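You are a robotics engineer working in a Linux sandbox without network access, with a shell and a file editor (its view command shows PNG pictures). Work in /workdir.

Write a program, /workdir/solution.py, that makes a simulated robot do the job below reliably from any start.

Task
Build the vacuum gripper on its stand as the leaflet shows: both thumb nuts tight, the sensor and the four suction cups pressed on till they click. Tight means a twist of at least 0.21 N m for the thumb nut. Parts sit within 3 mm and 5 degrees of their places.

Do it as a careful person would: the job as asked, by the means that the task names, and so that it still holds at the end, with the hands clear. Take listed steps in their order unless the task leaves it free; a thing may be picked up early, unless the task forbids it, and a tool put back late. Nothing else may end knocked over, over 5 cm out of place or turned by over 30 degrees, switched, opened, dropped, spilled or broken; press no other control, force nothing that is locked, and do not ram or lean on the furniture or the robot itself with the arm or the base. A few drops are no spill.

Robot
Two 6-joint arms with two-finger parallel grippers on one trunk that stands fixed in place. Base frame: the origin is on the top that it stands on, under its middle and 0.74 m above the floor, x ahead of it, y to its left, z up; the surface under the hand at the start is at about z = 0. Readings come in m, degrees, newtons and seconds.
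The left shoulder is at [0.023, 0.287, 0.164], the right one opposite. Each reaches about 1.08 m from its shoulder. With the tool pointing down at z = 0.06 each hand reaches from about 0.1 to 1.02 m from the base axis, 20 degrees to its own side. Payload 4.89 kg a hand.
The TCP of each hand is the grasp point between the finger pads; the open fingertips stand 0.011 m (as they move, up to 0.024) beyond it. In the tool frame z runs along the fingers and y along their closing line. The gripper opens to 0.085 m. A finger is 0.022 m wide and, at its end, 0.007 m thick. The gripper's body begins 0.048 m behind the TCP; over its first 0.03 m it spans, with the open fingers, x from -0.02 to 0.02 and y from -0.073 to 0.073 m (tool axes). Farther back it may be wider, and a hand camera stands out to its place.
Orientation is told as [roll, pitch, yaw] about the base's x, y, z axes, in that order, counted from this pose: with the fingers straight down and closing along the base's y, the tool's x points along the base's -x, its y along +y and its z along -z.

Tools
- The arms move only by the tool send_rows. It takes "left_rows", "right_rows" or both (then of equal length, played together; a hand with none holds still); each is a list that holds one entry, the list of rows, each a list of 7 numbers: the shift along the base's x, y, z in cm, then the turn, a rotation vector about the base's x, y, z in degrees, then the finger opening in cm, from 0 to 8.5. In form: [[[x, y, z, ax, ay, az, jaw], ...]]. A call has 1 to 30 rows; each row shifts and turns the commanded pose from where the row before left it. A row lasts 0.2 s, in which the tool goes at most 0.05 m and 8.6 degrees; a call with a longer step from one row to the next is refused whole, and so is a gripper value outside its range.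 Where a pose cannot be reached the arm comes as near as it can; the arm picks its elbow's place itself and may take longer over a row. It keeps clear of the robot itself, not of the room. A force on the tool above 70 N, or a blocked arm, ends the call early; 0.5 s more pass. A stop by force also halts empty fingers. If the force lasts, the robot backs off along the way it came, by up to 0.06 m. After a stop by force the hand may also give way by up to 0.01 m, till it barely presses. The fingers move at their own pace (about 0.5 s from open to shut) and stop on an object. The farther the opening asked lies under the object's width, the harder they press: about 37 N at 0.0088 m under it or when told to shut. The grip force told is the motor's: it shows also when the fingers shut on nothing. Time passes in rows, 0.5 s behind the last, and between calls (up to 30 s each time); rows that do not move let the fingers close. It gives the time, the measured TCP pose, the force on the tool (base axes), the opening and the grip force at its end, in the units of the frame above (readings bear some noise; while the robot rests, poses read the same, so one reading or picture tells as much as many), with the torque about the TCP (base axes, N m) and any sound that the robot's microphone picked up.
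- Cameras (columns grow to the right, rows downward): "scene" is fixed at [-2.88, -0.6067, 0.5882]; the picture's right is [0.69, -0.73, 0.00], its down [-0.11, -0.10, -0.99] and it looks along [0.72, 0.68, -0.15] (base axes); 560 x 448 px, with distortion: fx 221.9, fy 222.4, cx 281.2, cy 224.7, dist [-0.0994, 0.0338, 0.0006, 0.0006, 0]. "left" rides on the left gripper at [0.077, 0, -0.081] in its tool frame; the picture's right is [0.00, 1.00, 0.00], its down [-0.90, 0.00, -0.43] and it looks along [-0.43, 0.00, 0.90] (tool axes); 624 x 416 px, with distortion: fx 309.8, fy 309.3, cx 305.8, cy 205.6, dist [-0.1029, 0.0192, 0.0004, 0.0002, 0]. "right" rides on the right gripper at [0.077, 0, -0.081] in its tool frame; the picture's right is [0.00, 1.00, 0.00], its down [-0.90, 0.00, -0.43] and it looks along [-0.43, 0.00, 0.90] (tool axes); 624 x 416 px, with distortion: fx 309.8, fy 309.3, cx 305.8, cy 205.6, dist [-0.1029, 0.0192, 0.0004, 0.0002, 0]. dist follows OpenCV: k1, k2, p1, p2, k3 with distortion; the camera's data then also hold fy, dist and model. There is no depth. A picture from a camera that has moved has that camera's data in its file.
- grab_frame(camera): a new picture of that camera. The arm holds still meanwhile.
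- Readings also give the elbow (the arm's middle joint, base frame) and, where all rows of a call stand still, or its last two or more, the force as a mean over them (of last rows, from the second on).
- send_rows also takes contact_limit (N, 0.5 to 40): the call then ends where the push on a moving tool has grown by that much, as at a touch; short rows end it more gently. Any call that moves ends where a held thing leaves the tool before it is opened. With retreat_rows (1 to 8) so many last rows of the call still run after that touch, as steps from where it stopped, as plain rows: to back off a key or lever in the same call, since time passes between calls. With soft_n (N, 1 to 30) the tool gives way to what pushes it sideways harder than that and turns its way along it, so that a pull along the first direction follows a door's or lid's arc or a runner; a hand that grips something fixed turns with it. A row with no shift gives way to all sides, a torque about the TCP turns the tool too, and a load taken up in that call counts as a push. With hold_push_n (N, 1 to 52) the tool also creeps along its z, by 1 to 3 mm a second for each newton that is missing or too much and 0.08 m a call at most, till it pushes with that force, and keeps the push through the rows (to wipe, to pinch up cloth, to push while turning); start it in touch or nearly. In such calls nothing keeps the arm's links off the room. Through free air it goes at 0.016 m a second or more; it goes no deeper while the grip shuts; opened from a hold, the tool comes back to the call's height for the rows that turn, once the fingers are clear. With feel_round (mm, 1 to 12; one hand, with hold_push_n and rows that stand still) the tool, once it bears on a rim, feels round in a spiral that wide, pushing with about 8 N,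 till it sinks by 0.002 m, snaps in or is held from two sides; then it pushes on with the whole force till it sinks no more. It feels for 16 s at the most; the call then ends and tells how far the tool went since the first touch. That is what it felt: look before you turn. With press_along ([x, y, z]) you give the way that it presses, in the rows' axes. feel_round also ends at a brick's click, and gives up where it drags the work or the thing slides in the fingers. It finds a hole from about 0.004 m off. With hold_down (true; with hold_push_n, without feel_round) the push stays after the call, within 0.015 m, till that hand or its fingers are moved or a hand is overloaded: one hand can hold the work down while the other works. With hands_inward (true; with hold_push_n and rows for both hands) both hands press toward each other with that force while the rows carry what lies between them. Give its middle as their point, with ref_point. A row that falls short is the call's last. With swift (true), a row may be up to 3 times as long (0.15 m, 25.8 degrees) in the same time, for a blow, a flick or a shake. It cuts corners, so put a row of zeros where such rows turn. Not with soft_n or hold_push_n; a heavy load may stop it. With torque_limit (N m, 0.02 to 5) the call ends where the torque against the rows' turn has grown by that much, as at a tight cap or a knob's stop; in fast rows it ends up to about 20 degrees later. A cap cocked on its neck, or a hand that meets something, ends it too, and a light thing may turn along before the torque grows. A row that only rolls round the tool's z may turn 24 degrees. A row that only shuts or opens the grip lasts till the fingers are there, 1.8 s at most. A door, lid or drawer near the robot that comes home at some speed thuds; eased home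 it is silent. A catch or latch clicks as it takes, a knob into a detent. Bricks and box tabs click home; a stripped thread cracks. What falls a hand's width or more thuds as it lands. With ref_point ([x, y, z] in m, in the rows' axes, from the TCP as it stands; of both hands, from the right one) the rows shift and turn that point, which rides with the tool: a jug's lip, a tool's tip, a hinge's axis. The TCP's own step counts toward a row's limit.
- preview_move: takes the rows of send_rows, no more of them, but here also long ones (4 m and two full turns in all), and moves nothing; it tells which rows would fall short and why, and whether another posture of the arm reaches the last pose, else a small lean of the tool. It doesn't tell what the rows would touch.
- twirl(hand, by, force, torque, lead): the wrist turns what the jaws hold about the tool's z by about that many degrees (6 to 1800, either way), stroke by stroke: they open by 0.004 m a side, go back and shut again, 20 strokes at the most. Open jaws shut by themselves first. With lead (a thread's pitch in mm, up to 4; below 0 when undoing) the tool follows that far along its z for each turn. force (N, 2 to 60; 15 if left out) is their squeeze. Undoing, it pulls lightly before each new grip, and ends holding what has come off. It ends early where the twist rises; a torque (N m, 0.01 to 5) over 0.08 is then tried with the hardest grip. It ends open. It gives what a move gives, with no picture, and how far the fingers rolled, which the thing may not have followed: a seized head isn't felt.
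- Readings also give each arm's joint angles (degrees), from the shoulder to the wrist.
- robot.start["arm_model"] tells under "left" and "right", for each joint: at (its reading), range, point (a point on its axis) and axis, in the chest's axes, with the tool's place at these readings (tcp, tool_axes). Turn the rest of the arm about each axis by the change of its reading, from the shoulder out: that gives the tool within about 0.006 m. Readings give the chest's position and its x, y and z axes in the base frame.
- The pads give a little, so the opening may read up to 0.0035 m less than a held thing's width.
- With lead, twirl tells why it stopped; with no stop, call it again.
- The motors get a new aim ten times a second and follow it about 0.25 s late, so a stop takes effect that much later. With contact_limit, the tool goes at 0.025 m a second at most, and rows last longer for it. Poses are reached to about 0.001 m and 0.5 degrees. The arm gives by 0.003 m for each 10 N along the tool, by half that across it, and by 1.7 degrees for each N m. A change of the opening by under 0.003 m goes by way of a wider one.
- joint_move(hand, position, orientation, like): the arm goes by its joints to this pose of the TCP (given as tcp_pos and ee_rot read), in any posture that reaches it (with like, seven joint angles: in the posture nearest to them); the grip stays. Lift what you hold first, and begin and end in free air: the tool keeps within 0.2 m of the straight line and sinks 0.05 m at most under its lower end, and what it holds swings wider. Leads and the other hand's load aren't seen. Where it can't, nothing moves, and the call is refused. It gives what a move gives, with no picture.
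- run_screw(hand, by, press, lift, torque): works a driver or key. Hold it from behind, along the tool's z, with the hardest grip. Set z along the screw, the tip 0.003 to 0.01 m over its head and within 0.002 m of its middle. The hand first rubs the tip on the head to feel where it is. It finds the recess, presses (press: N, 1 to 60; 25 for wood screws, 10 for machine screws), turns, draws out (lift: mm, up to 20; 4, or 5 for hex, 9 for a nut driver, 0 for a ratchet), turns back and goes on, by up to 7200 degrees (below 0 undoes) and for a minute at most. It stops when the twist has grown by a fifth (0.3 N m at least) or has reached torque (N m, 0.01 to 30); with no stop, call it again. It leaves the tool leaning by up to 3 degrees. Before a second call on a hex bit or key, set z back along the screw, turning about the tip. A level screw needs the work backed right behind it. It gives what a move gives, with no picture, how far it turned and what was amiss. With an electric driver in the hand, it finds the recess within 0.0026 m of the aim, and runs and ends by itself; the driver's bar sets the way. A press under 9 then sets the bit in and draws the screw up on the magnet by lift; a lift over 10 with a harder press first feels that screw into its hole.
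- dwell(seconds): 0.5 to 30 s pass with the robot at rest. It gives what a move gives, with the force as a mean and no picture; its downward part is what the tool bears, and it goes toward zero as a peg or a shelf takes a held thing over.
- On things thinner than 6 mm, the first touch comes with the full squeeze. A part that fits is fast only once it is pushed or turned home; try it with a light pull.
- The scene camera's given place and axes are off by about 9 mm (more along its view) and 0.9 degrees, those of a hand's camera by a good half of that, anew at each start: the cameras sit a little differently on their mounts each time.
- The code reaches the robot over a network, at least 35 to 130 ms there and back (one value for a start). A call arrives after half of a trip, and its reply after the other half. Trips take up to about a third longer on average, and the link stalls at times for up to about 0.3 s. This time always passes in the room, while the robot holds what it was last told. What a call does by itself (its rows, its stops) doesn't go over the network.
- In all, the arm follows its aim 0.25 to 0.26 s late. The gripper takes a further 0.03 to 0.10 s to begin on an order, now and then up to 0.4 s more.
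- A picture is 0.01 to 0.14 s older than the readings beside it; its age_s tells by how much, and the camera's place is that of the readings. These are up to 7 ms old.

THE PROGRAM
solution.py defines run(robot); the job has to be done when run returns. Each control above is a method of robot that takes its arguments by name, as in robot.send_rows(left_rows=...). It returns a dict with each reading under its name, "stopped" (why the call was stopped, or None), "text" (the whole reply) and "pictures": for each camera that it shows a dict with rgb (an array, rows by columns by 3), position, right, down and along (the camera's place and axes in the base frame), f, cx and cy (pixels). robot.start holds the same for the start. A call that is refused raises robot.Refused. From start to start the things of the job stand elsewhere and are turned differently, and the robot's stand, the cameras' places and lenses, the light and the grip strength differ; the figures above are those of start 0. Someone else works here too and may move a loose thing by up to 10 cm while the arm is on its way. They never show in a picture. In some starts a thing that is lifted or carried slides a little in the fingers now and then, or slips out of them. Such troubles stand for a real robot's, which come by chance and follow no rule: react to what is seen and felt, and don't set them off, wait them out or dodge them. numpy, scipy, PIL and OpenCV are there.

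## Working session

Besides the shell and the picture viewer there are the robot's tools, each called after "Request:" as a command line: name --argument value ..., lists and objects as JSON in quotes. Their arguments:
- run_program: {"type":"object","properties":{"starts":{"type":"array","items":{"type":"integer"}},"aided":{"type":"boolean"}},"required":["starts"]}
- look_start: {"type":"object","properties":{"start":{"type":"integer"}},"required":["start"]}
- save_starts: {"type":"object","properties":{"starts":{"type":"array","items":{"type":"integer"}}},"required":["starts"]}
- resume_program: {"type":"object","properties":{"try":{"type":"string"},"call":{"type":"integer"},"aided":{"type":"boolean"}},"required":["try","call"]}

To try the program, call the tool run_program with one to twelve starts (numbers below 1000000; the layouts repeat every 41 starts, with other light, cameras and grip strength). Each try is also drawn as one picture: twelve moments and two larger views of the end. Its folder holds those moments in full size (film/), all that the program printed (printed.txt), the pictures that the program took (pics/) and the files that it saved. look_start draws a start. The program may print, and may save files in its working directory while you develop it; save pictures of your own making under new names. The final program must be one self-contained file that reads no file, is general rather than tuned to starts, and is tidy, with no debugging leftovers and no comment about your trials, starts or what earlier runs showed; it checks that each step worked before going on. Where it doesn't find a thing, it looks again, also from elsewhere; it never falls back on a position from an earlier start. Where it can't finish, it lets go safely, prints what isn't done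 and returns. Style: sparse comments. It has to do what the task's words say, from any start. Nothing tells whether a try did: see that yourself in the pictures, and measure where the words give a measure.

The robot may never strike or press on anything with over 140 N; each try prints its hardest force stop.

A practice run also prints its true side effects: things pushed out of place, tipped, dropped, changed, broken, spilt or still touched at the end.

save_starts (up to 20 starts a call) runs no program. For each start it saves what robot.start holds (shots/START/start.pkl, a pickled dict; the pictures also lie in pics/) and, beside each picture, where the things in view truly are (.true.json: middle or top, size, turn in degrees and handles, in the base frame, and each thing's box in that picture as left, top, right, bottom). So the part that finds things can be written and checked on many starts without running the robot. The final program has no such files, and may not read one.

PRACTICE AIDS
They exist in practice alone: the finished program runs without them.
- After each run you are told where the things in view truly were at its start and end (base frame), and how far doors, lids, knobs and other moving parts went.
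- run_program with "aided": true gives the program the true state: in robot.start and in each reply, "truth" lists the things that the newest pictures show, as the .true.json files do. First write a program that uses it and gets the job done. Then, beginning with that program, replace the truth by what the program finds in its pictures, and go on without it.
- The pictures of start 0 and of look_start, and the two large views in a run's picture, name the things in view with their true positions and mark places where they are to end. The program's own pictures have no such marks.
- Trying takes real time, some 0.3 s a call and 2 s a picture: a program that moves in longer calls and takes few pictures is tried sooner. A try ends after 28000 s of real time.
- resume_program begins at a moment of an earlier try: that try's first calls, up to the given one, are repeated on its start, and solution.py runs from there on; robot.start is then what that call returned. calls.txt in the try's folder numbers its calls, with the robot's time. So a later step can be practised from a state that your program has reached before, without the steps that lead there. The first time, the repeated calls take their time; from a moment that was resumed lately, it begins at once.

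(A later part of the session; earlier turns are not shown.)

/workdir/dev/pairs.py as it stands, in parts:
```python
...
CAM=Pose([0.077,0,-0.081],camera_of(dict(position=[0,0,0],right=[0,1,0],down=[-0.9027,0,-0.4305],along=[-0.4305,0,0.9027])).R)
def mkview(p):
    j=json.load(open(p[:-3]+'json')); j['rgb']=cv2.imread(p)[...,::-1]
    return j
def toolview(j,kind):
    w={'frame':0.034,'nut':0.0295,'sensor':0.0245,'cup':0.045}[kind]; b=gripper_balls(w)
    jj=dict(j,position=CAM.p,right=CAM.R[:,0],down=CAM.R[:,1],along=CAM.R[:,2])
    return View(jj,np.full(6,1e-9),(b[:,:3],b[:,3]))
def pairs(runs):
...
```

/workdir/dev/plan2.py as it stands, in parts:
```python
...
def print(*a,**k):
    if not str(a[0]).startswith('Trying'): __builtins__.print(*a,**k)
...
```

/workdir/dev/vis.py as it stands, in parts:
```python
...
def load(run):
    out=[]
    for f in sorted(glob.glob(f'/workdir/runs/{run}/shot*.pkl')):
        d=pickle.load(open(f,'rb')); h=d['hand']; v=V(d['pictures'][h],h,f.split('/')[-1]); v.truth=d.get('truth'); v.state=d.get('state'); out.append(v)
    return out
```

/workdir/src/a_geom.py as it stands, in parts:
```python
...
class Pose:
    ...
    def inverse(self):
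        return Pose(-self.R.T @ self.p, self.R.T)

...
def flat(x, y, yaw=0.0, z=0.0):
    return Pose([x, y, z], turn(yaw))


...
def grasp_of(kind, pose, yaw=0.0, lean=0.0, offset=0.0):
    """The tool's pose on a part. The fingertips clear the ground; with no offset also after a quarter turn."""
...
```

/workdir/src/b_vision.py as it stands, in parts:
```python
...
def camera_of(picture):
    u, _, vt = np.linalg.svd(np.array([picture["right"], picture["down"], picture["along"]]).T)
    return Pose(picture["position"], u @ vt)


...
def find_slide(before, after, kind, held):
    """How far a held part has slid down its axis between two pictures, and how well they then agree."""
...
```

```bash
cd /workdir && sed -n 30,50p src/a_geom.py; cat > dev/q1.py <<'E'
__name__='x'
exec(open('/workdir/dev/pairs.py').read())
for run,a,b in (('060_start106',178,184),('060_start114',199,205)):
    ja,jb=[mkview(f'/workdir/runs/{run}/pics/{n}_left.png') for n in (a,b)]
    held=grasp_of('nut',flat(0,0)).inverse()
    print([(camera_of(j)@CAM.inverse()).p for j in (ja,jb)],find_slide(toolview(ja,'nut'),toolview(jb,'nut'),'nut',held))
E
python3 dev/q1.py; grep -h -A3 "grip nut" runs/0[45]*/log.txt runs/061*/log.txt | grep -E "over" | sed -E 's/.*over \[ *([^]]*)\].*\] (.{0,50}).*/\1 \2/' | awk '{printf "%s,%s,%s%s", $1,$2,$3, (NR%2?" -> ":"\n")}' | sort -t, -k5 -n | head -40
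```

```text
}
# The round parts as convex pieces, each a list of rings (height, radius).
PROFILES = {
    "nut": [[(0, 0.009), (0.007, 0.009)], [(0.007, 0.0148), (0.019, 0.0148)]],
    "sensor": [[(0, 0.008), (0.013, 0.009)], [(0.013, 0.0125), (0.036, 0.0125), (0.038, 0.009)]],
    "cup": [[(0, 0.012), (0.013, 0.012)], [(0.013, 0.012), (0.018, 0.0205), (0.023, 0.014)],
            [(0.023, 0.014), (0.028, 0.0205), (0.034, 0.015)], [(0.034, 0.015), (0.0415, 0.0228)]],
}
PLATE_TOP, DISC_RADIUS, DISC_TOP = 0.006, 0.063, 0.046
STUD_RADIUS, STUD_TOP, STUD_X = 0.004, 0.070, 0.05
BAR_TOP, SOCKET_TOP, CUP_SEAT, BARB_TOP = 0.016, 0.028, 0.022, 0.034
BARBS = list(product((-0.105, 0.105), (-0.0525, 0.0525)))
# How far the table reaches from the stand, less a margin. Behind it is a wall.
TABLE_BEFORE, TABLE_BEHIND, TABLE_BESIDE = 0.33, 0.45, 0.67
FRAME_BARS = ((0.0, 0.09, 0.017), (-0.105, 0.015, 0.07), (0.105, 0.015, 0.07))


class Trouble(Exception):
    """A step did not work out; it may be tried again."""


[array([ 0.0273, -0.1878,  0.0296]), array([0.2957, 0.1506, 0.1239])] (np.float64(1.0408340855860843e-17), np.float64(0.9074015367627547))
[array([ 0.0748, -0.2551,  0.0276]), array([0.2955, 0.1529, 0.1219])] (np.float64(0.003000000000000013), np.float64(0.5124110309083425))
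0.,-0.2,7.5 -> 0.,-1.,4.7
0.,0.4,8. -> 0.,2.4,4.9
-0.1,-0.6,6.8 -> -0.4,-0.3,5.7
-0.2,-0.4,7.5 -> -0.1,-0.4,6.1
-0.1,-0.3,7.9 -> -0.4,-1.7,6.2
-0.,-0.4,7.4 -> -0.2,-0.3,6.7
-0.1,0.8,8.2 -> -0.4,0.7,6.8
-0.2,-0.2,7.9 -> -0.5,-1.,6.9
-0.7,-0.6,7.4 -> -0.7,-0.7,6.9
-0.1,0.2,7.6 -> -0.2,-0.1,7.2
-0.3,0.3,7.6 -> -0.4,-0.,7.2
-0.5,0.8,7.7 -> -0.9,-0.,7.2
-0.,0.3,7.7 -> -0.,-0.2,7.3
-0.2,-0.,7.5 -> -0.3,-0.2,7.3
-0.3,-0.2,7.5 -> -0.4,-0.4,7.3
-0.6,0.6,7.6 -> -0.5,0.2,7.3
-0.7,-0.4,7.4 -> -0.8,-0.6,7.3
-0.1,-0.3,9.8 -> 0.2,-0.2,7.4
-0.2,0.1,7.6 -> -0.2,-0.1,7.4
-0.2,0.1,7.6 -> -0.2,-0.2,7.4
-0.3,0.3,7.6 -> -0.2,0.6,7.4
-0.9,0.2,7.9 -> -0.8,-0.2,7.4
-0.,-0.2,7.6 -> -0.,-0.6,7.5
-0.2,-0.5,7.7 -> -0.2,-0.1,7.5
-0.2,0.4,7.7 -> -0.2,0.4,7.5
-0.5,0.6,7.8 -> -0.5,0.5,7.5
-0.1,-0.2,7.7 -> -0.2,-0.3,7.6
-0.1,0.4,7.9 -> -0.1,0.1,7.6
-0.2,0.,7.9 -> -0.2,-0.4,7.6
-0.8,-1.,7.7 -> -0.8,-1.1,7.6
-0.9,-0.3,7.8 -> -1.,-0.5,7.6
0.2,0.1,7.9 -> 0.3,0.6,7.6
0.4,0.1,7.9 -> 0.5,0.3,7.6
-0.1,0.1,8.1 -> -0.3,0.5,7.7
-0.1,0.7,8. -> -0.2,1.,7.7
-0.3,-0.2,7.8 -> -0.3,-0.6,7.7
-0.4,-0.8,7.9 -> -0.6,-0.4,7.7
0.,0.1,7.9 -> -0.1,-0.3,7.7
0.3,0.2,7.9 -> 0.2,0.4,7.7
0.4,0.7,7.9 -> 0.3,1.1,7.7
```

```bash
cd /workdir && cp bak/sol_final3.py solution.py && cmp solution.py runs/060_start104/solution.py
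```

```text
(no output)
```

Request:
run_program --starts '[116,117,118,119,120,121,122,123,124,125,126,127]' --aided false

```text
start 116: the program ran to its end; ended at 878 s after 335 calls; force stops 0; side effects: none; picture: runs/064_start116/film.png
truly, at the start (base frame, m): gripper frame middle [0.337, 0.487, 0.017], turned 74.0 degrees; thumb nut middle [0.423, -0.223, 0.01], turned 64.0 degrees; carton sensor middle [0.399, 0.094, 0.019], turned 62.0 degrees; suction cup middle [0.493, -0.093, 0.021], turned -106.0 degrees; leaflet middle [0.613, 0.223, 0.133], turned -95.0 degrees; sensor rest middle [0.4, -0.11, 0.007], turned -90.0 degrees; parts bin middle [0.675, -0.31, 0.038], turned -92.0 degrees
truly, at the end (base frame, m): gripper frame middle [0.295, 0.151, 0.063], turned -90.0 degrees; thumb nut middle [0.295, 0.1, 0.071], turned -148.0 degrees; thumb nut middle [0.295, 0.2, 0.071], turned 109.0 degrees; carton sensor middle [0.295, 0.151, 0.081], turned 2.0 degrees; suction cup middle [0.242, 0.046, 0.089], turned -151.0 degrees; suction cup middle [0.348, 0.256, 0.089], turned -31.0 degrees; suction cup middle [0.346, 0.046, 0.089], turned -94.0 degrees; suction cup middle [0.244, 0.256, 0.089], turned -129.0 degrees; leaflet middle [0.613, 0.223, 0.133], turned -95.0 degrees; sensor rest middle [0.4, -0.11, 0.007], turned -90.0 degrees
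Trying again: the cup does not lie as it did.
The vacuum gripper is built.

start 117: the program ran to its end; ended at 846 s after 308 calls; force stops 0; side effects: none; picture: runs/064_start117/film.png
truly, at the start (base frame, m): gripper frame middle [0.281, 0.349, 0.017], turned 136.0 degrees; thumb nut middle [0.36, -0.451, 0.01], turned -129.0 degrees; carton sensor middle [0.269, -0.39, 0.019], turned -171.0 degrees; suction cup middle [0.117, -0.077, 0.021], turned -68.0 degrees; suction cup middle [0.428, 0.059, 0.021], turned 131.0 degrees; suction cup middle [0.416, -0.028, 0.021], turned 5.0 degrees; leaflet middle [0.643, -0.021, 0.133], turned -89.0 degrees; sensor rest middle [0.4, -0.26, 0.007], turned -90.0 degrees; parts bin middle [0.675, -0.46, 0.038], turned -92.0 degrees
truly, at the end (base frame, m): gripper frame middle [0.296, 0.001, 0.063], turned -90.0 degrees; thumb nut middle [0.295, -0.05, 0.071], turned -34.0 degrees; thumb nut middle [0.295, 0.05, 0.071], turned -159.0 degrees; carton sensor middle [0.296, 0.001, 0.081], turned -171.0 degrees; suction cup middle [0.244, -0.105, 0.089], turned -56.0 degrees; suction cup middle [0.244, 0.105, 0.089], turned -23.0 degrees; suction cup middle [0.348, -0.104, 0.089], turned 117.0 degrees; suction cup middle [0.348, 0.106, 0.089], turned 34.0 degrees; leaflet middle [0.643, -0.021, 0.133], turned -89.0 degrees; sensor rest middle [0.4, -0.26, 0.007], turned -90.0 degrees
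The vacuum gripper is built.

start 118: the program ran to its end; ended at 1061 s after 417 calls; force stops 0; side effects: none; picture: runs/064_start118/film.png
truly, at the start (base frame, m): gripper frame middle [0.268, 0.308, 0.017], turned 33.0 degrees; thumb nut middle [0.261, -0.111, 0.01], turned 110.0 degrees; thumb nut middle [0.271, -0.261, 0.01], turned -53.0 degrees; carton sensor middle [-0.015, -0.195, 0.019], turned -40.0 degrees; suction cup middle [0.417, -0.107, 0.021], turned -56.0 degrees; suction cup middle [0.364, 0.112, 0.021], turned 180.0 degrees; suction cup middle [0.244, -0.322, 0.021], turned -86.0 degrees; leaflet middle [0.612, 0.067, 0.133], turned -88.0 degrees; sensor rest middle [0.35, -0.21, 0.007], turned -90.0 degrees
truly, at the end (base frame, m): gripper frame middle [0.246, 0.051, 0.063], turned 90.0 degrees; thumb nut middle [0.245, 0.0, 0.071], turned 143.0 degrees; thumb nut middle [0.245, 0.1, 0.071], turned 140.0 degrees; carton sensor middle [0.246, 0.051, 0.081], turned -9.0 degrees; suction cup middle [0.194, 0.156, 0.089], turned 142.0 degrees; suction cup middle [0.194, -0.054, 0.089], turned -41.0 degrees; suction cup middle [0.298, -0.055, 0.089], turned 164.0 degrees; suction cup middle [0.298, 0.155, 0.089], turned -58.0 degrees; sensor rest middle [0.35, -0.21, 0.007], turned -90.0 degrees; leaflet middle [0.612, 0.067, 0.133], turned -88.0 degrees; parts bin middle [0.625, -0.55, 0.038], turned -87.0 degrees
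Trying again: the nut has shifted in the fingers.
Trying again: the nut slipped out of the fingers.
The vacuum gripper is built.

start 119: the program ran to its end; ended at 790 s after 302 calls; force stops 0; side effects: none; picture: runs/064_start119/film.png
truly, at the start (base frame, m): gripper frame middle [0.258, 0.338, 0.017], turned 67.0 degrees; thumb nut middle [0.29, -0.224, 0.01], turned 149.0 degrees; thumb nut middle [0.46, -0.092, 0.01], turned 133.0 degrees; carton sensor middle [0.292, -0.032, 0.019], turned -69.0 degrees; suction cup middle [0.304, -0.334, 0.021], turned -4.0 degrees; suction cup middle [0.43, -0.262, 0.021], turned -116.0 degrees; suction cup middle [0.455, 0.047, 0.021], turned 93.0 degrees; leaflet middle [0.646, 0.208, 0.133], turned -88.0 degrees; sensor rest middle [0.4, -0.16, 0.007], turned -90.0 degrees; parts bin middle [0.675, -0.36, 0.038], turned -92.0 degrees
truly, at the end (base frame, m): gripper frame middle [0.296, 0.1, 0.063], turned 90.0 degrees; thumb nut middle [0.295, 0.15, 0.071], turned -157.0 degrees; thumb nut middle [0.295, 0.05, 0.071], turned 173.0 degrees; carton sensor middle [0.296, 0.1, 0.081], turned -67.0 degrees; suction cup middle [0.243, 0.205, 0.089], turned 88.0 degrees; suction cup middle [0.348, -0.005, 0.089], turned -94.0 degrees; suction cup middle [0.244, -0.005, 0.089], turned 77.0 degrees; suction cup middle [0.347, 0.205, 0.089], turned 109.0 degrees; leaflet middle [0.646, 0.208, 0.133], turned -88.0 degrees; sensor rest middle [0.4, -0.16, 0.007], turned -90.0 degrees
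The vacuum gripper is built.

start 120: the program ran to its end; ended at 832 s after 313 calls; force stops 0; side effects: none; picture: runs/064_start120/film.png
truly, at the start (base frame, m): gripper frame middle [0.36, 0.263, 0.017], turned 16.0 degrees; thumb nut middle [0.331, -0.322, 0.01], turned -108.0 degrees; suction cup middle [0.456, -0.125, 0.021], turned 40.0 degrees; suction cup middle [0.459, 0.045, 0.021], turned -30.0 degrees; suction cup middle [0.181, -0.356, 0.021], turned -20.0 degrees; leaflet middle [0.621, 0.026, 0.133], turned -86.0 degrees; parts bin middle [0.675, -0.46, 0.038], turned -92.0 degrees; parts bin middle [0.675, -0.6, 0.038], turned -87.0 degrees; sensor rest middle [0.4, -0.26, 0.007], turned -90.0 degrees
truly, at the end (base frame, m): gripper frame middle [0.295, 0.001, 0.063], turned -90.0 degrees; thumb nut middle [0.295, 0.05, 0.071], turned -37.0 degrees; thumb nut middle [0.295, -0.05, 0.071], turned -30.0 degrees; carton sensor middle [0.295, 0.001, 0.081], turned 161.0 degrees; suction cup middle [0.348, -0.104, 0.089], turned 40.0 degrees; suction cup middle [0.244, -0.104, 0.089], turned 43.0 degrees; suction cup middle [0.347, 0.106, 0.089], turned -15.0 degrees; suction cup middle [0.243, 0.106, 0.089], turned -41.0 degrees; leaflet middle [0.621, 0.026, 0.133], turned -86.0 degrees; sensor rest middle [0.4, -0.26, 0.007], turned -90.0 degrees
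The vacuum gripper is built.

start 121: the program ran to its end; ended at 1533 s after 711 calls; force stops 0; side effects: none; picture: runs/064_start121/film.png
truly, at the start (base frame, m): gripper frame middle [0.288, 0.329, 0.017], turned -73.0 degrees; thumb nut middle [0.552, -0.289, 0.01], turned -76.0 degrees; suction cup middle [0.115, -0.185, 0.021], turned -108.0 degrees; suction cup middle [0.232, -0.378, 0.021], turned 50.0 degrees; suction cup middle [0.395, -0.144, 0.021], turned -58.0 degrees; suction cup middle [0.249, -0.517, 0.021], turned -143.0 degrees; leaflet middle [0.631, 0.136, 0.133], turned -94.0 degrees; sensor rest middle [0.4, -0.26, 0.007], turned -90.0 degrees; parts bin middle [0.675, -0.46, 0.038], turned -92.0 degrees; parts bin middle [0.675, -0.6, 0.038], turned -87.0 degrees
truly, at the end (base frame, m): gripper frame middle [0.294, 0.001, 0.063], turned -90.0 degrees; suction cup middle [0.346, -0.104, 0.089], turned -78.0 degrees; suction cup middle [0.347, 0.106, 0.089], turned 154.0 degrees; suction cup middle [0.518, 0.175, 0.021], turned 11.0 degrees; leaflet middle [0.631, 0.136, 0.133], turned -94.0 degrees; sensor rest middle [0.4, -0.26, 0.007], turned -90.0 degrees
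Trying again: the cup does not lie as it did.
Trying again: the nut slipped out of the fingers.
Trying again: the cup does not lie as it did.
Trying again: the cup slipped out of the fingers.
Trying again: the cup slipped out of the fingers.
Trying again: the cup slipped out of the fingers.
Trying again: the cup cannot be reached.
Trying again: the cup cannot be reached.
Trying again: the cup cannot be reached.
Trying again: the cup cannot be reached.
Trying again: the cup cannot be reached.
Trying again: the cup cannot be reached.
Trying again: the cup cannot be reached.
Trying again: the cup cannot be reached.
Trying again: the cup cannot be reached.
Trying again: the cup cannot be reached.
Stopped: the cup cannot be reached. Not done: suction cup 4, the last look.

start 122: the program ran to its end; ended at 5885 s after 2357 calls; force stops 0; side effects: vg nut2 on the floor; picture: runs/064_start122/film.png
truly, at the start (base frame, m): gripper frame middle [0.254, 0.311, 0.017], turned -126.0 degrees; carton sensor middle [0.422, -0.332, 0.019], turned 75.0 degrees; leaflet middle [0.577, 0.12, 0.133], turned -98.0 degrees; parts bin middle [0.625, -0.41, 0.038], turned -92.0 degrees
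truly, at the end (base frame, m): gripper frame middle [0.245, 0.051, 0.063], turned -90.0 degrees; parts bin middle [0.625, -0.55, 0.038], turned -87.0 degrees
Trying again: the nut slipped out of the fingers.
Trying again: no loose nut is in sight.
Trying again: no loose nut is in sight.
Trying again: no loose nut is in sight.
Trying again: no loose nut is in sight.
Trying again: no loose nut is in sight.
Trying again: no loose nut is in sight.
Trying again: no loose nut is in sight.
Trying again: no loose nut is in sight.
Trying again: no loose nut is in sight.
Trying again: no loose nut is in sight.
Trying again: no loose nut is in sight.
Trying again: no loose nut is in sight.
Trying again: no loose nut is in sight.
Stopped: no loose nut is in sight. Not done: thumb nut 2, the sensor, suction cup 1, suction cup 2, suction cup 3, suction cup 4, the last look.

start 123: the program ran to its end; ended at 937 s after 362 calls; force stops 0; side effects: none; picture: runs/064_start123/film.png
truly, at the start (base frame, m): gripper frame middle [0.352, 0.29, 0.017], turned 106.0 degrees; carton sensor middle [0.447, -0.182, 0.019], turned 107.0 degrees; suction cup middle [0.442, -0.287, 0.021], turned -164.0 degrees; suction cup middle [0.339, 0.027, 0.021], turned -96.0 degrees; suction cup middle [0.417, 0.077, 0.021], turned -119.0 degrees; leaflet middle [0.59, 0.178, 0.133], turned -90.0 degrees; parts bin middle [0.625, -0.31, 0.038], turned -92.0 degrees; parts bin middle [0.625, -0.45, 0.038], turned -87.0 degrees
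truly, at the end (base frame, m): gripper frame middle [0.244, 0.15, 0.063], turned 90.0 degrees; thumb nut middle [0.245, 0.2, 0.071], turned -122.0 degrees; thumb nut middle [0.245, 0.1, 0.071], turned -52.0 degrees; carton sensor middle [0.244, 0.15, 0.081], turned 152.0 degrees; suction cup middle [0.296, 0.045, 0.089], turned -89.0 degrees; suction cup middle [0.192, 0.255, 0.089], turned -52.0 degrees; suction cup middle [0.296, 0.255, 0.089], turned -103.0 degrees; suction cup middle [0.192, 0.045, 0.089], turned -50.0 degrees; leaflet middle [0.59, 0.178, 0.133], turned -90.0 degrees; sensor rest middle [0.35, -0.11, 0.007], turned -90.0 degrees
Trying again: the cup does not lie as it did.
The vacuum gripper is built.

start 124: the program ran to its end; ended at 1034 s after 429 calls; force stops 0; side effects: none; picture: runs/064_start124/film.png
truly, at the start (base frame, m): gripper frame middle [0.338, 0.276, 0.017], turned 87.0 degrees; suction cup middle [0.424, -0.163, 0.021], turned -82.0 degrees; leaflet middle [0.63, 0.125, 0.133], turned -83.0 degrees; parts bin middle [0.675, -0.46, 0.038], turned -92.0 degrees; parts bin middle [0.675, -0.6, 0.038], turned -87.0 degrees; sensor rest middle [0.4, -0.26, 0.007], turned -90.0 degrees
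truly, at the end (base frame, m): gripper frame middle [0.295, -0.001, 0.063], turned 90.0 degrees; thumb nut middle [0.295, -0.05, 0.071], turned 144.0 degrees; thumb nut middle [0.295, 0.05, 0.071], turned 48.0 degrees; carton sensor middle [0.295, -0.001, 0.081], turned 128.0 degrees; suction cup middle [0.347, -0.106, 0.089], turned 132.0 degrees; suction cup middle [0.243, 0.104, 0.089], turned -11.0 degrees; suction cup middle [0.347, 0.104, 0.089], turned -143.0 degrees; suction cup middle [0.243, -0.106, 0.089], turned -13.0 degrees; sensor rest middle [0.4, -0.26, 0.007], turned -90.0 degrees; leaflet middle [0.63, 0.125, 0.133], turned -83.0 degrees
Trying again: the frame does not lie as it did.
Trying again: the cup slipped out of the fingers.
The vacuum gripper is built.

start 125: the program ran to its end; ended at 834 s after 309 calls; force stops 0; side effects: none; picture: runs/064_start125/film.png
truly, at the start (base frame, m): gripper frame middle [0.287, 0.45, 0.017], turned 51.0 degrees; thumb nut middle [0.38, -0.253, 0.01], turned -38.0 degrees; carton sensor middle [0.455, -0.044, 0.019], turned -1.0 degrees; suction cup middle [0.481, -0.104, 0.021], turned -68.0 degrees; suction cup middle [0.441, 0.105, 0.021], turned -23.0 degrees; leaflet middle [0.591, 0.17, 0.133], turned -89.0 degrees; sensor rest middle [0.4, -0.16, 0.007], turned -90.0 degrees; parts bin middle [0.675, -0.36, 0.038], turned -92.0 degrees
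truly, at the end (base frame, m): gripper frame middle [0.296, 0.101, 0.063], turned -90.0 degrees; thumb nut middle [0.295, 0.05, 0.071], turned 75.0 degrees; thumb nut middle [0.295, 0.15, 0.071], turned 30.0 degrees; carton sensor middle [0.296, 0.101, 0.081], turned 74.0 degrees; suction cup middle [0.244, -0.004, 0.089], turned -139.0 degrees; suction cup middle [0.348, 0.206, 0.089], turned -38.0 degrees; suction cup middle [0.348, -0.004, 0.089], turned -53.0 degrees; suction cup middle [0.244, 0.206, 0.089], turned 28.0 degrees; leaflet middle [0.591, 0.17, 0.133], turned -89.0 degrees; sensor rest middle [0.4, -0.16, 0.007], turned -90.0 degrees
The vacuum gripper is built.

start 126: the program ran to its end; ended at 930 s after 367 calls; force stops 0; side effects: none; picture: runs/064_start126/film.png
truly, at the start (base frame, m): gripper frame middle [0.279, 0.289, 0.017], turned 8.0 degrees; thumb nut middle [0.37, -0.023, 0.01], turned -106.0 degrees; carton sensor middle [0.353, -0.144, 0.019], turned 149.0 degrees; suction cup middle [0.347, -0.41, 0.021], turned 138.0 degrees; suction cup middle [0.266, -0.519, 0.021], turned -157.0 degrees; leaflet middle [0.553, 0.113, 0.133], turned -90.0 degrees; parts bin middle [0.625, -0.46, 0.038], turned -92.0 degrees; parts bin middle [0.625, -0.6, 0.038], turned -87.0 degrees; sensor rest middle [0.35, -0.26, 0.007], turned -90.0 degrees
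truly, at the end (base frame, m): gripper frame middle [0.246, 0.0, 0.063], turned 90.0 degrees; thumb nut middle [0.245, -0.05, 0.071], turned -71.0 degrees; thumb nut middle [0.245, 0.05, 0.071], turned 55.0 degrees; carton sensor middle [0.246, 0.0, 0.081], turned -145.0 degrees; suction cup middle [0.298, 0.105, 0.089], turned -40.0 degrees; suction cup middle [0.194, 0.105, 0.089], turned 90.0 degrees; suction cup middle [0.298, -0.105, 0.089], turned -177.0 degrees; suction cup middle [0.194, -0.105, 0.089], turned -59.0 degrees; leaflet middle [0.553, 0.113, 0.133], turned -90.0 degrees; sensor rest middle [0.35, -0.26, 0.007], turned -90.0 degrees; parts bin middle [0.625, -0.6, 0.038], turned -87.0 degrees
Trying again: the sensor slipped out of the fingers.
The vacuum gripper is built.

start 127: the program ran to its end; ended at 869 s after 336 calls; force stops 0; side effects: none; picture: runs/064_start127/film.png
truly, at the start (base frame, m): gripper frame middle [0.282, 0.282, 0.017], turned 12.0 degrees; thumb nut middle [0.447, -0.334, 0.01], turned -51.0 degrees; thumb nut middle [0.238, -0.359, 0.01], turned -173.0 degrees; carton sensor middle [0.222, -0.461, 0.019], turned 113.0 degrees; suction cup middle [0.351, -0.11, 0.021], turned -124.0 degrees; suction cup middle [0.168, -0.296, 0.021], turned 156.0 degrees; suction cup middle [0.374, 0.128, 0.021], turned 143.0 degrees; suction cup middle [0.426, -0.004, 0.021], turned 160.0 degrees; leaflet middle [0.61, -0.071, 0.133], turned -81.0 degrees; sensor rest middle [0.4, -0.26, 0.007], turned -90.0 degrees; parts bin middle [0.675, -0.46, 0.038], turned -92.0 degrees
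truly, at the end (base frame, m): gripper frame middle [0.294, 0.001, 0.063], turned 90.0 degrees; thumb nut middle [0.295, -0.05, 0.071], turned 24.0 degrees; thumb nut middle [0.295, 0.05, 0.071], turned 112.0 degrees; carton sensor middle [0.294, 0.001, 0.081], turned 143.0 degrees; suction cup middle [0.346, 0.106, 0.089], turned 1.0 degrees; suction cup middle [0.242, 0.106, 0.089], turned -158.0 degrees; suction cup middle [0.347, -0.104, 0.089], turned 76.0 degrees; suction cup middle [0.243, -0.104, 0.089], turned 176.0 degrees; leaflet middle [0.61, -0.071, 0.133], turned -81.0 degrees; sensor rest middle [0.4, -0.26, 0.007], turned -90.0 degrees
The vacuum gripper is built.
```

View /workdir/runs/064_start121/film.png

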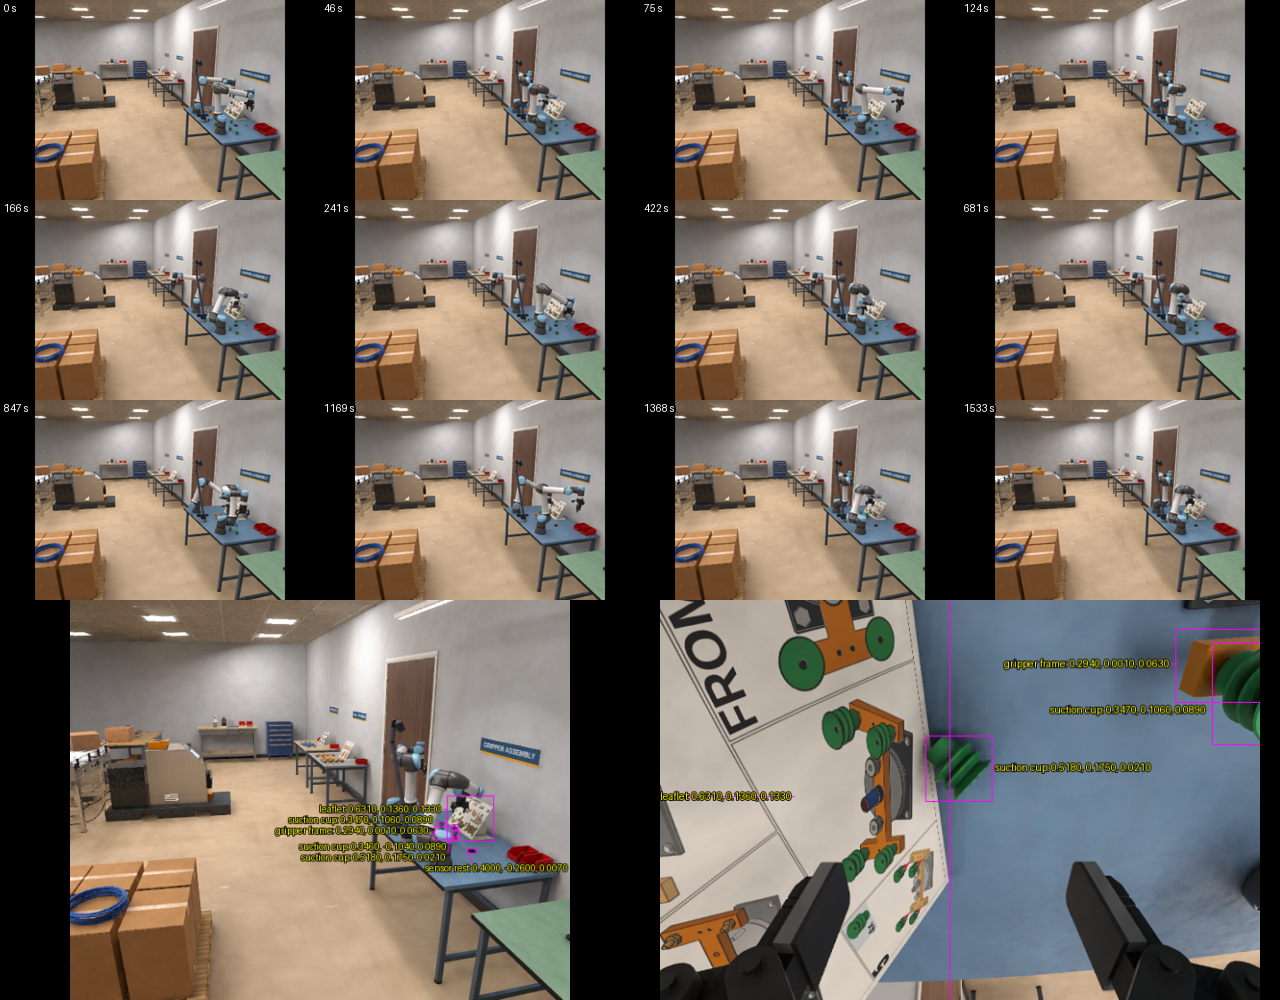

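View /workdir/runs/064_start122/film.png

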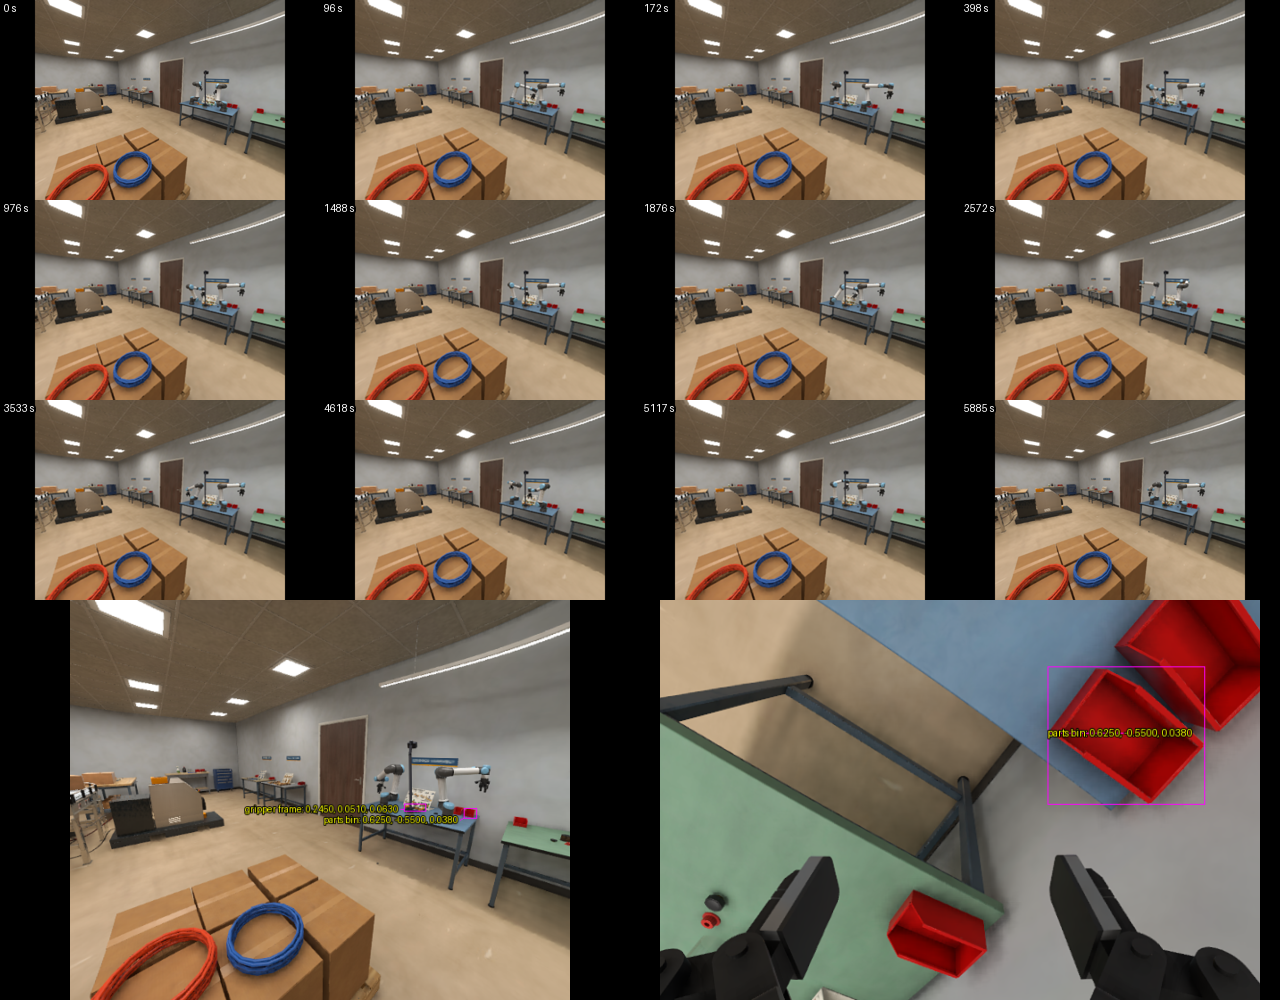

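```bash
cd /workdir; cat dev/film.py; cat > dev/q2.py <<'E'
import sys
__name__='x'
exec(open('/workdir/dev/pairs.py').read())
run,a,b=sys.argv[1],int(sys.argv[2]),int(sys.argv[3])
for p in sorted(glob.glob(f'/workdir/runs/{run}/pics/*.json'),key=lambda p:int(p.split('/')[-1].split('_')[0])):
    n=int(p.split('/')[-1].split('_')[0])
    if a<=n<=b and n:
        T=camera_of(json.load(open(p)))@CAM.inverse(); print(p.split('/')[-1][:-5],T.p.round(3),round(180-np.degrees(T.tilt)),end=' | ')
E
python3 dev/q2.py 064_start122 80 260; echo; echo; python3 dev/q2.py 064_start121 450 660
```

```text
import sys,glob,json,cv2,numpy as np
run,a,b=sys.argv[1],int(sys.argv[2]),int(sys.argv[3]); cols=int(sys.argv[4]) if len(sys.argv)>4 else 6
w=1800//cols; h=w*2//3
ims=[]
for p in sorted(glob.glob(f'/workdir/runs/{run}/pics/*.png'),key=lambda p:int(p.split('/')[-1].split('_')[0])):
    n=int(p.split('/')[-1].split('_')[0])
    if a<=n<=b:
        j=json.load(open(p[:-3]+'json')); im=cv2.resize(cv2.imread(p),(w,h),interpolation=cv2.INTER_AREA)
        pos=j.get('position') or j.get('camera',{}).get('position')
        cv2.putText(im,p.split('/')[-1][:5]+' '+' '.join(f'{100*x:.0f}' for x in pos),(3,14),0,0.5,(0,255,255),1); ims.append(im)
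print(len(ims)); ims+=[np.zeros_like(ims[0])]*(-len(ims)%cols)
cv2.imwrite('/workdir/pics/m.png',np.vstack([np.hstack(ims[i:i+cols]) for i in range(0,len(ims),cols)]))
082_left [ 0.219 -0.093  0.086] 0 | 087_left [ 0.217 -0.092  0.029] 0 | 099_left [ 0.244 -0.124  0.162] 12 | 104_left [ 0.248 -0.192  0.159] 18 | 107_left [ 0.323 -0.219  0.15 ] 45 | 111_left [ 0.186 -0.161  0.162] 12 | 117_right [ 0.422 -0.501  0.421] 23 | 121_right [ 0.26  -0.16   0.419] 23 | 124_right [ 0.46  -0.158  0.42 ] 23 | 129_left [0.459 0.1   0.418] 23 | 132_left [0.281 0.14  0.421] 23 | 135_left [0.42  0.42  0.419] 23 | 140_right [ 0.249 -0.682  0.42 ] 23 | 143_right [ 0.171 -0.12   0.42 ] 22 | 147_right [ 0.496 -0.348  0.421] 23 | 150_right [0.303 0.048 0.421] 23 | 155_left [0.171 0.12  0.419] 23 | 158_left [ 0.301 -0.151  0.42 ] 23 | 163_left [0.251 0.68  0.422] 23 | 166_left [0.497 0.252 0.418] 23 | 171_right [ 0.201 -0.678  0.419] 48 | 174_right [ 0.251 -0.143  0.42 ] 49 | 179_left [0.251 0.14  0.419] 48 | 182_left [0.2   0.68  0.421] 49 | 185_left [0.262 0.082 0.202] 12 | 189_left [0.277 0.016 0.202] 19 | 192_left [ 0.329 -0.038  0.192] 45 | 195_left [0.213 0.034 0.204] 12 | 199_left [ 0.263 -0.009  0.2  ] 12 | 202_left [ 0.276 -0.078  0.196] 19 | 205_left [ 0.321 -0.136  0.186] 45 | 208_left [ 0.211 -0.051  0.2  ] 12 | 213_left [0.243 0.307 0.172] 12 | 216_left [0.261 0.265 0.168] 19 | 219_left [0.328 0.235 0.159] 45 | 222_left [0.192 0.259 0.171] 12 | 226_left [0.257 0.174 0.199] 12 | 229_left [0.282 0.11  0.197] 19 | 232_left [0.34  0.062 0.186] 45 | 235_left [0.214 0.121 0.199] 12 | 241_right [0.256 0.312 0.146] 0 | 244_right [0.253 0.31  0.084] 0 | 248_right [0.255 0.31  0.029] 0 | 254_right [0.247 0.05  0.125] 0 | 

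456_right [ 0.506 -0.122  0.174] 12 | 460_right [ 0.571 -0.141  0.171] 19 | 463_right [ 0.519 -0.187  0.174] 12 | 465_right [ 0.507 -0.143  0.155] 0 | 468_right [ 0.506 -0.142  0.09 ] 0 | 472_right [ 0.506 -0.144  0.035] 0 | 482_right [ 0.484 -0.112  0.175] 12 | 485_right [ 0.552 -0.15   0.171] 19 | 488_right [ 0.502 -0.178  0.173] 12 | 490_right [ 0.548 -0.214  0.143] 20 | 493_right [ 0.539 -0.192  0.081] 20 | 497_right [ 0.529 -0.175  0.032] 20 | 501_right [ 0.46  -0.191  0.119] 44 | 507_right [ 0.544 -0.213  0.155] 0 | 510_right [ 0.54  -0.212  0.089] 0 | 514_right [ 0.539 -0.213  0.036] 0 | 525_right [0.259 0.094 0.22 ] 12 | 528_right [0.323 0.116 0.215] 19 | 531_right [0.374 0.17  0.208] 45 | 534_right [0.308 0.048 0.22 ] 12 | 538_right [0.464 0.202 0.17 ] 12 | 541_right [0.502 0.23  0.168] 19 | 544_right [0.506 0.145 0.169] 12 | 553_right [0.487 0.197 0.175] 12 | 556_right [0.511 0.139 0.173] 12 | 561_left [0.513 0.21  0.173] 12 | 564_left [0.496 0.143 0.174] 12 | 574_left [0.511 0.21  0.173] 12 | 577_left [0.498 0.143 0.174] 12 | 582_right [0.487 0.195 0.173] 12 | 585_right [0.511 0.14  0.173] 12 | 594_right [0.487 0.196 0.174] 12 | 597_right [0.512 0.138 0.172] 12 | 603_left [0.51  0.21  0.172] 12 | 606_left [0.5   0.144 0.175] 12 | 615_left [0.512 0.21  0.173] 12 | 618_left [0.496 0.144 0.174] 12 | 623_right [0.485 0.195 0.174] 12 | 626_right [0.512 0.138 0.173] 12 | 635_right [0.487 0.196 0.173] 12 | 639_right [0.511 0.139 0.172] 12 | 644_left [0.512 0.209 0.172] 12 | 647_left [0.497 0.146 0.174] 12 | 656_left [0.512 0.209 0.174] 12 | 659_left [0.498 0.145 0.173] 12 | 
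```

```bash
cd /workdir && cat dev/mock.py; ls -t dev/*.py | head -12; sed -n 1,30p src/a_geom.py; sed -n 110,288p src/a_geom.py; python3 dev/film.py 064_start121 536 566 4
```

```text
import pickle,glob,json,time
exec(''.join(open(f).read() for f in sorted(glob.glob('/workdir/src/*.py'))))
np.set_printoptions(precision=3,suppress=True,linewidth=200)
class Mock:
    class Refused(Exception): pass
    def __init__(s,n=0):
        s.start=pickle.load(open(f'/workdir/shots/{n}/start.pkl','rb')); s.st={k:v for k,v in s.start.items() if k!='pictures'}; s.st['stopped']=None
        s.arms={h:Arm(h,s.start) for h in HANDS}; s.rows=0; s.calls=0; s.hold={h:0 for h in HANDS}
    def send_rows(s,**k):
        s.st=dict(s.st); s.calls+=1
        for h in HANDS:
            if h+'_rows' not in k: continue
            P=Pose(s.st[h+'_tcp_pos'],Rotation.from_euler('xyz',s.st[h+'_ee_rot'],degrees=True).as_matrix()@tool_rotation(0))
            for r in k[h+'_rows'][0]:
                assert np.linalg.norm(r[:3])<=5 and np.linalg.norm(r[3:6])<=8.6,r
                P=P.stepped(np.r_[np.array(r[:3])/100,np.radians(r[3:6])]); s.rows+=1
            lim=s.arms[h].limits; s.arms[h].limits=lim+np.radians([-4,4]); q=s.arms[h].solve(P); s.arms[h].limits=lim; assert q is not None
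            s.st[h+'_tcp_pos']=P.p.tolist(); s.st[h+'_ee_rot']=Rotation.from_matrix(P.R@tool_rotation(0)).as_euler('xyz',degrees=True).tolist()
            s.st[h+'_joint angles']=np.insert(np.degrees(q),2,0).tolist(); s.st[h+'_gripper_width']=max(r[6]/100,s.hold[h])
        return s.st
    def preview_move(s,**k):
        (n,(rows,)),=k.items(); h=n[:-5]; c=s.cell; P=c.tool(h)
        for r in rows: P=P.stepped(np.r_[np.array(r[:3])/100,np.radians(r[3:6])])
        cl=c.clearances(h,s.arms[h].solve(P),gripper_balls(r[6]/100),[TABLE],slack=SLACK)[2][0]
        s.previews=getattr(s,'previews',0)+(cl<SLACK-0.002)
        return {'text':'short' if cl<np.random.uniform(0,0.01) and cl<c.clearances(h,s.arms[h].solve(P),gripper_balls(r[6]/100),[TABLE],slack=1)[2][0] else 'ok'}
dev/q2.py
dev/q1.py
dev/pairs3.py
dev/probe_replay.py
dev/pairs2.py
dev/pairs.py
dev/film.py
dev/x_curve.py
dev/x_nut.py
dev/dbg.py
dev/t34.py
dev/x_tight.py
"""Build the vacuum gripper: frame on the stand, two thumb nuts, the sensor and four suction cups.

The hand cameras survey the table and are calibrated on the stand. Each part is measured again before it is
gripped and goes on by feel. A part that falls or has been moved is looked for, stood upright and fetched again.
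"""
from collections import namedtuple
from contextlib import suppress
from functools import lru_cache
from itertools import compress, islice, product
from operator import itemgetter

import cv2
import numpy as np
from scipy.ndimage import map_coordinates, maximum_filter
from scipy.optimize import least_squares
from scipy.sparse.csgraph import shortest_path
from scipy.spatial.transform import Rotation

HANDS = ("left", "right")
UP = np.array([0.0, 0.0, 1.0])

# Sizes in metres. A part is held at the height "hold" of its axis, with the TCP "back" behind that place.
# Its silhouette is looked for at the tilts (degrees).
Shape = namedtuple("Shape", "radius height hold back count tilts")
SHAPES = {
    "frame": Shape(0.139, 0.034, 0.0125, 0.015, 1, (0,)),
    "nut": Shape(0.015, 0.019, 0.017, 0.012, 2, (90,)),
    "sensor": Shape(0.0125, 0.038, 0.027, 0.013, 1, (0, 90, 180)),
    "cup": Shape(0.023, 0.042, 0.031, 0.004, 4, (0, 64, 84, 180)),
}


def tipped(angle):
    return Pose([0, 0, 0], rotvec([0, angle, 0]))


def tool_rotation(yaw, lean=0.0):
    """Fingers down; a positive lean tips them toward the camera's side."""
    return turn(yaw) @ rotvec([0, lean, 0]) @ np.diag([-1.0, 1.0, -1.0])


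def apart(a, b):
    return float(np.hypot(a[0] - b[0], a[1] - b[1]))


def block(pose, x, y, half_x, half_y, rounding, bottom, top):
    """An upright box with rounded corners, given in the axes of a flat pose."""
    cx, cy, z = pose([x, y, 0])
    return [cx, cy, pose.yaw, half_x, half_y, rounding, z + bottom, z + top]


def block_distance(points, blocks):
    b = np.array(blocks)
    dx, dy, z = points[..., 0, None] - b[:, 0], points[..., 1, None] - b[:, 1], points[..., 2, None]
    c, s = np.cos(b[:, 2]), np.sin(b[:, 2])
    u, v = abs(c * dx + s * dy) - b[:, 3], abs(c * dy - s * dx) - b[:, 4]
    side = np.hypot(np.maximum(u, 0), np.maximum(v, 0)) + np.minimum(np.maximum(u, v), 0) - b[:, 5]
    level = np.maximum(b[:, 6] - z, z - b[:, 7])
    outside = np.hypot(np.maximum(side, 0), np.maximum(level, 0))
    return (outside + np.minimum(np.maximum(side, level), 0)).min(-1)


def in_sight(point, eye, blocks):
    return block_distance(point + np.linspace(0, 0.6, 40)[:, None] * (eye - point), blocks).min() > 0.002


def circle(x, y, z, radius, count):
    """Points and tangents."""
    angles = np.linspace(0, 2 * np.pi, count, endpoint=False)
    out = np.c_[np.cos(angles), np.sin(angles), 0 * angles]
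    return [x, y, z] + radius * out, np.cross(UP, out)


def block_points(b):
    """Points round a block's foot and top."""
    x, y, yaw, half_x, half_y, rounding, bottom, top = b
    out = circle(0, 0, 0, 1, 64)[0]
    ring = flat(x, y, yaw)(out / abs(out).max(1, keepdims=True) * [half_x, half_y, 0] + rounding * out)
    return np.vstack([ring + bottom * UP, ring + top * UP])


@lru_cache
def pieces_of(kind):
    """Convex point sets that make up a part, in its own axes."""
    if kind == "frame":
        return [block_points(b)[::8] for b in blocks_of(kind, flat(0, 0))[:len(FRAME_BARS)]]
    return [np.vstack([circle(0, 0, z, radius, 20)[0] for z, radius in rings]) for rings in PROFILES[kind]]


def points_of(kind, pose):
    return pose(np.vstack(pieces_of(kind)))


def middle_of(kind, pose):
    return pose(SHAPES[kind].height / 2 * UP)


def laid(kind, pose, level=0.0):
    """The pose raised or lowered until the part touches that level."""
    return pose.raised(level - points_of(kind, pose)[:, 2].min())


def overturned(kind, pose):
    return pose @ tipped(np.pi).raised(SHAPES[kind].height)


def blocks_of(kind, pose):
    if not pose.upright:
        if kind == "frame":
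            return [block(flat(*pose(ball[:3])[:2]), 0, 0, 0, 0, ball[3], 0, pose(ball[:3])[2] + ball[3])
                    for ball in balls_of(kind)]
        points = points_of(kind, pose)
        middle, size, angle = cv2.minAreaRect(points[:, :2].astype(np.float32))
        half_x, half_y = np.array(size) / 2 - 0.006
        return [block(flat(*middle, np.radians(angle)), 0, 0, half_x, half_y, 0.006, 0, points[:, 2].max())]
    if kind == "frame":
        return ([block(pose, x, 0, hx, hy, 0, 0, BAR_TOP) for x, hx, hy in FRAME_BARS]
                + [block(pose, x, y, 0, 0, 0.008, 0, BARB_TOP) for x, y in BARBS]
                + [block(pose, 0, 0, 0, 0, 0.015, 0, SOCKET_TOP)])
    if kind == "stand":
        return ([block(pose, 0, 0, 0.08, 0.05, 0, 0, PLATE_TOP), block(pose, 0, 0, 0, 0, 0.04, 0, DISC_TOP),
                 block(pose, 0, 0, 0, 0, DISC_RADIUS, 0.03, DISC_TOP)]
                + [block(pose, x, y, 0, 0, 0.008, 0, 0.014) for x, y in product((-0.068, 0.068), (-0.038, 0.038))]
                + [block(pose, x, 0, 0, 0, STUD_RADIUS, DISC_TOP, STUD_TOP) for x in (-STUD_X, STUD_X)])
    if kind == "leaflet":
        return [block(pose, 0.097 + 0.075 * f, 0, 0.097 - 0.075 * f, 0.215, 0.012, 0, 0.265 * f + 0.04)
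                for f in np.arange(0.06, 1, 0.125)]
    if kind == "rest":
        return [block(pose, 0, 0, 0, 0, 0.029, 0, 0.013)]
    return [block(pose, 0, 0, 0, 0, SHAPES[kind].radius, 0, SHAPES[kind].height)]


def balls_of(kind):
    """Spheres (x, y, z, radius) that cover a part, in its own axes."""
    if kind != "frame":
        shape = SHAPES[kind]
        return np.array([[0, 0, shape.height / 2, max(shape.radius, shape.height / 2) + 0.002]])
    bar = [[x, 0, 0.014, 0.02] for x in np.linspace(-0.075, 0.075, 7)]
    ends = [[x, y, 0.014, 0.021] for x in (-0.105, 0.105) for y in np.linspace(-0.056, 0.056, 5)]
    return np.array(bar + ends)


def fingertip(opening):
    """How far the fingertips stand beyond the TCP."""
    return np.sqrt(0.057 ** 2 - (opening / 2 - 0.005) ** 2) - 0.032


PALM = 5


@lru_cache(1000)
def gripper_balls(opening):
    """Spheres that cover the gripper, in the tool's axes; the first PALM of them its body and its camera."""
    tip, half = fingertip(opening), opening / 2
    balls = [[0.082, 0, -0.098, 0.021], [0.052, 0, -0.114, 0.012], [-0.042, 0, -0.1, 0.024]]
    balls += [[0, 0, z, 0.04] for z in (-0.125, -0.165)]
    for s in (-1, 1):
        balls += [[x, s * (half + 0.006), tip - z, 0.007] for x in (-0.005, 0.005) for z in (0.007, 0.018, 0.03)]
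        balls += [[0, s * (half + 0.008), tip - 0.043, 0.013], [0, s * (half + 0.018), tip - 0.06, 0.016],
                  [0, s * (0.04 + 0.4 * half), tip - 0.078, 0.016], [0, s * (0.046 + 0.2 * half), tip - 0.096, 0.017],
                  [0, s * 0.02, -0.073, 0.026]]
    return np.array(balls)


def span(kind, held):
    """The width of a part between the fingers, for its pose in the tool's axes."""
    return 2 * FRAME_BARS[0][2] if kind == "frame" else round(np.ptp(points_of(kind, held)[:, 1]), 3)


def opening_for(kind, held):
    return span(kind, held) + 0.021


def ways_up(part, tool):
    """The directions that point up when a held part is upright, on its side and upside down."""
    axis, fingers = part.R[:, 2], tool.R[:, 2]
    side = axis * (axis @ fingers) - fingers
    return axis, side / (np.linalg.norm(side) + 1e-6), -axis


def way_up(pose):
    return int(np.digitize(pose.tilt, (0.6, 2.4)))


def rests(kind, held, spare=0.002):
    """The poses in which a part that is held like this can be set down at the origin, the most upright first."""
    balls = gripper_balls(span(kind, held))
    for up in ways_up(held, flat(0, 0)):
        room = balls[:, :3] @ up - balls[:, 3] - (points_of(kind, held) @ up).min()
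        if up[2] < -0.45 and room.min() > spare and room[:PALM].min() > spare + 0.004:
            x, y, z = held.R.T @ up
            pose = tipped(-np.arctan2(np.hypot(x, y), z)) @ flat(0, 0, -np.arctan2(y, x))
            yield laid(kind, pose.shifted(-middle_of(kind, pose)))


def grasp_of(kind, pose, yaw=0.0, lean=0.0, offset=0.0):
    """The tool's pose on a part. The fingertips clear the ground; with no offset also after a quarter turn."""
    shape, points = SHAPES[kind], points_of(kind, pose)
    level = pose.R if kind == "frame" or pose.upright else turn(np.arctan2(*pose.R[1::-1, 2]))
    hold = min(shape.hold, shape.height / 2) if offset else shape.hold
    tool = Pose(pose(hold * UP) + offset * level @ turn(yaw)[:, 0], level @ tool_rotation(yaw, lean)).backed(shape.back)
    across = (points - tool.p) @ tool.R[:, 1]
    tool = tool.shifted(tool.R[:, 1] * (across.min() + across.max()) / 2)
    for up in [level[:, 2]] + ([] if offset else [ways_up(pose, tool)[max(way_up(pose) - 1, 0)]]):
        lack = (points @ up).min() + 0.0035 - (tool([[-0.011, 0, 0.024], [0.011, 0, 0.024]]) @ up).min()
        tool = tool.shifted(max(lack, 0) * up)
    return tool


7
```

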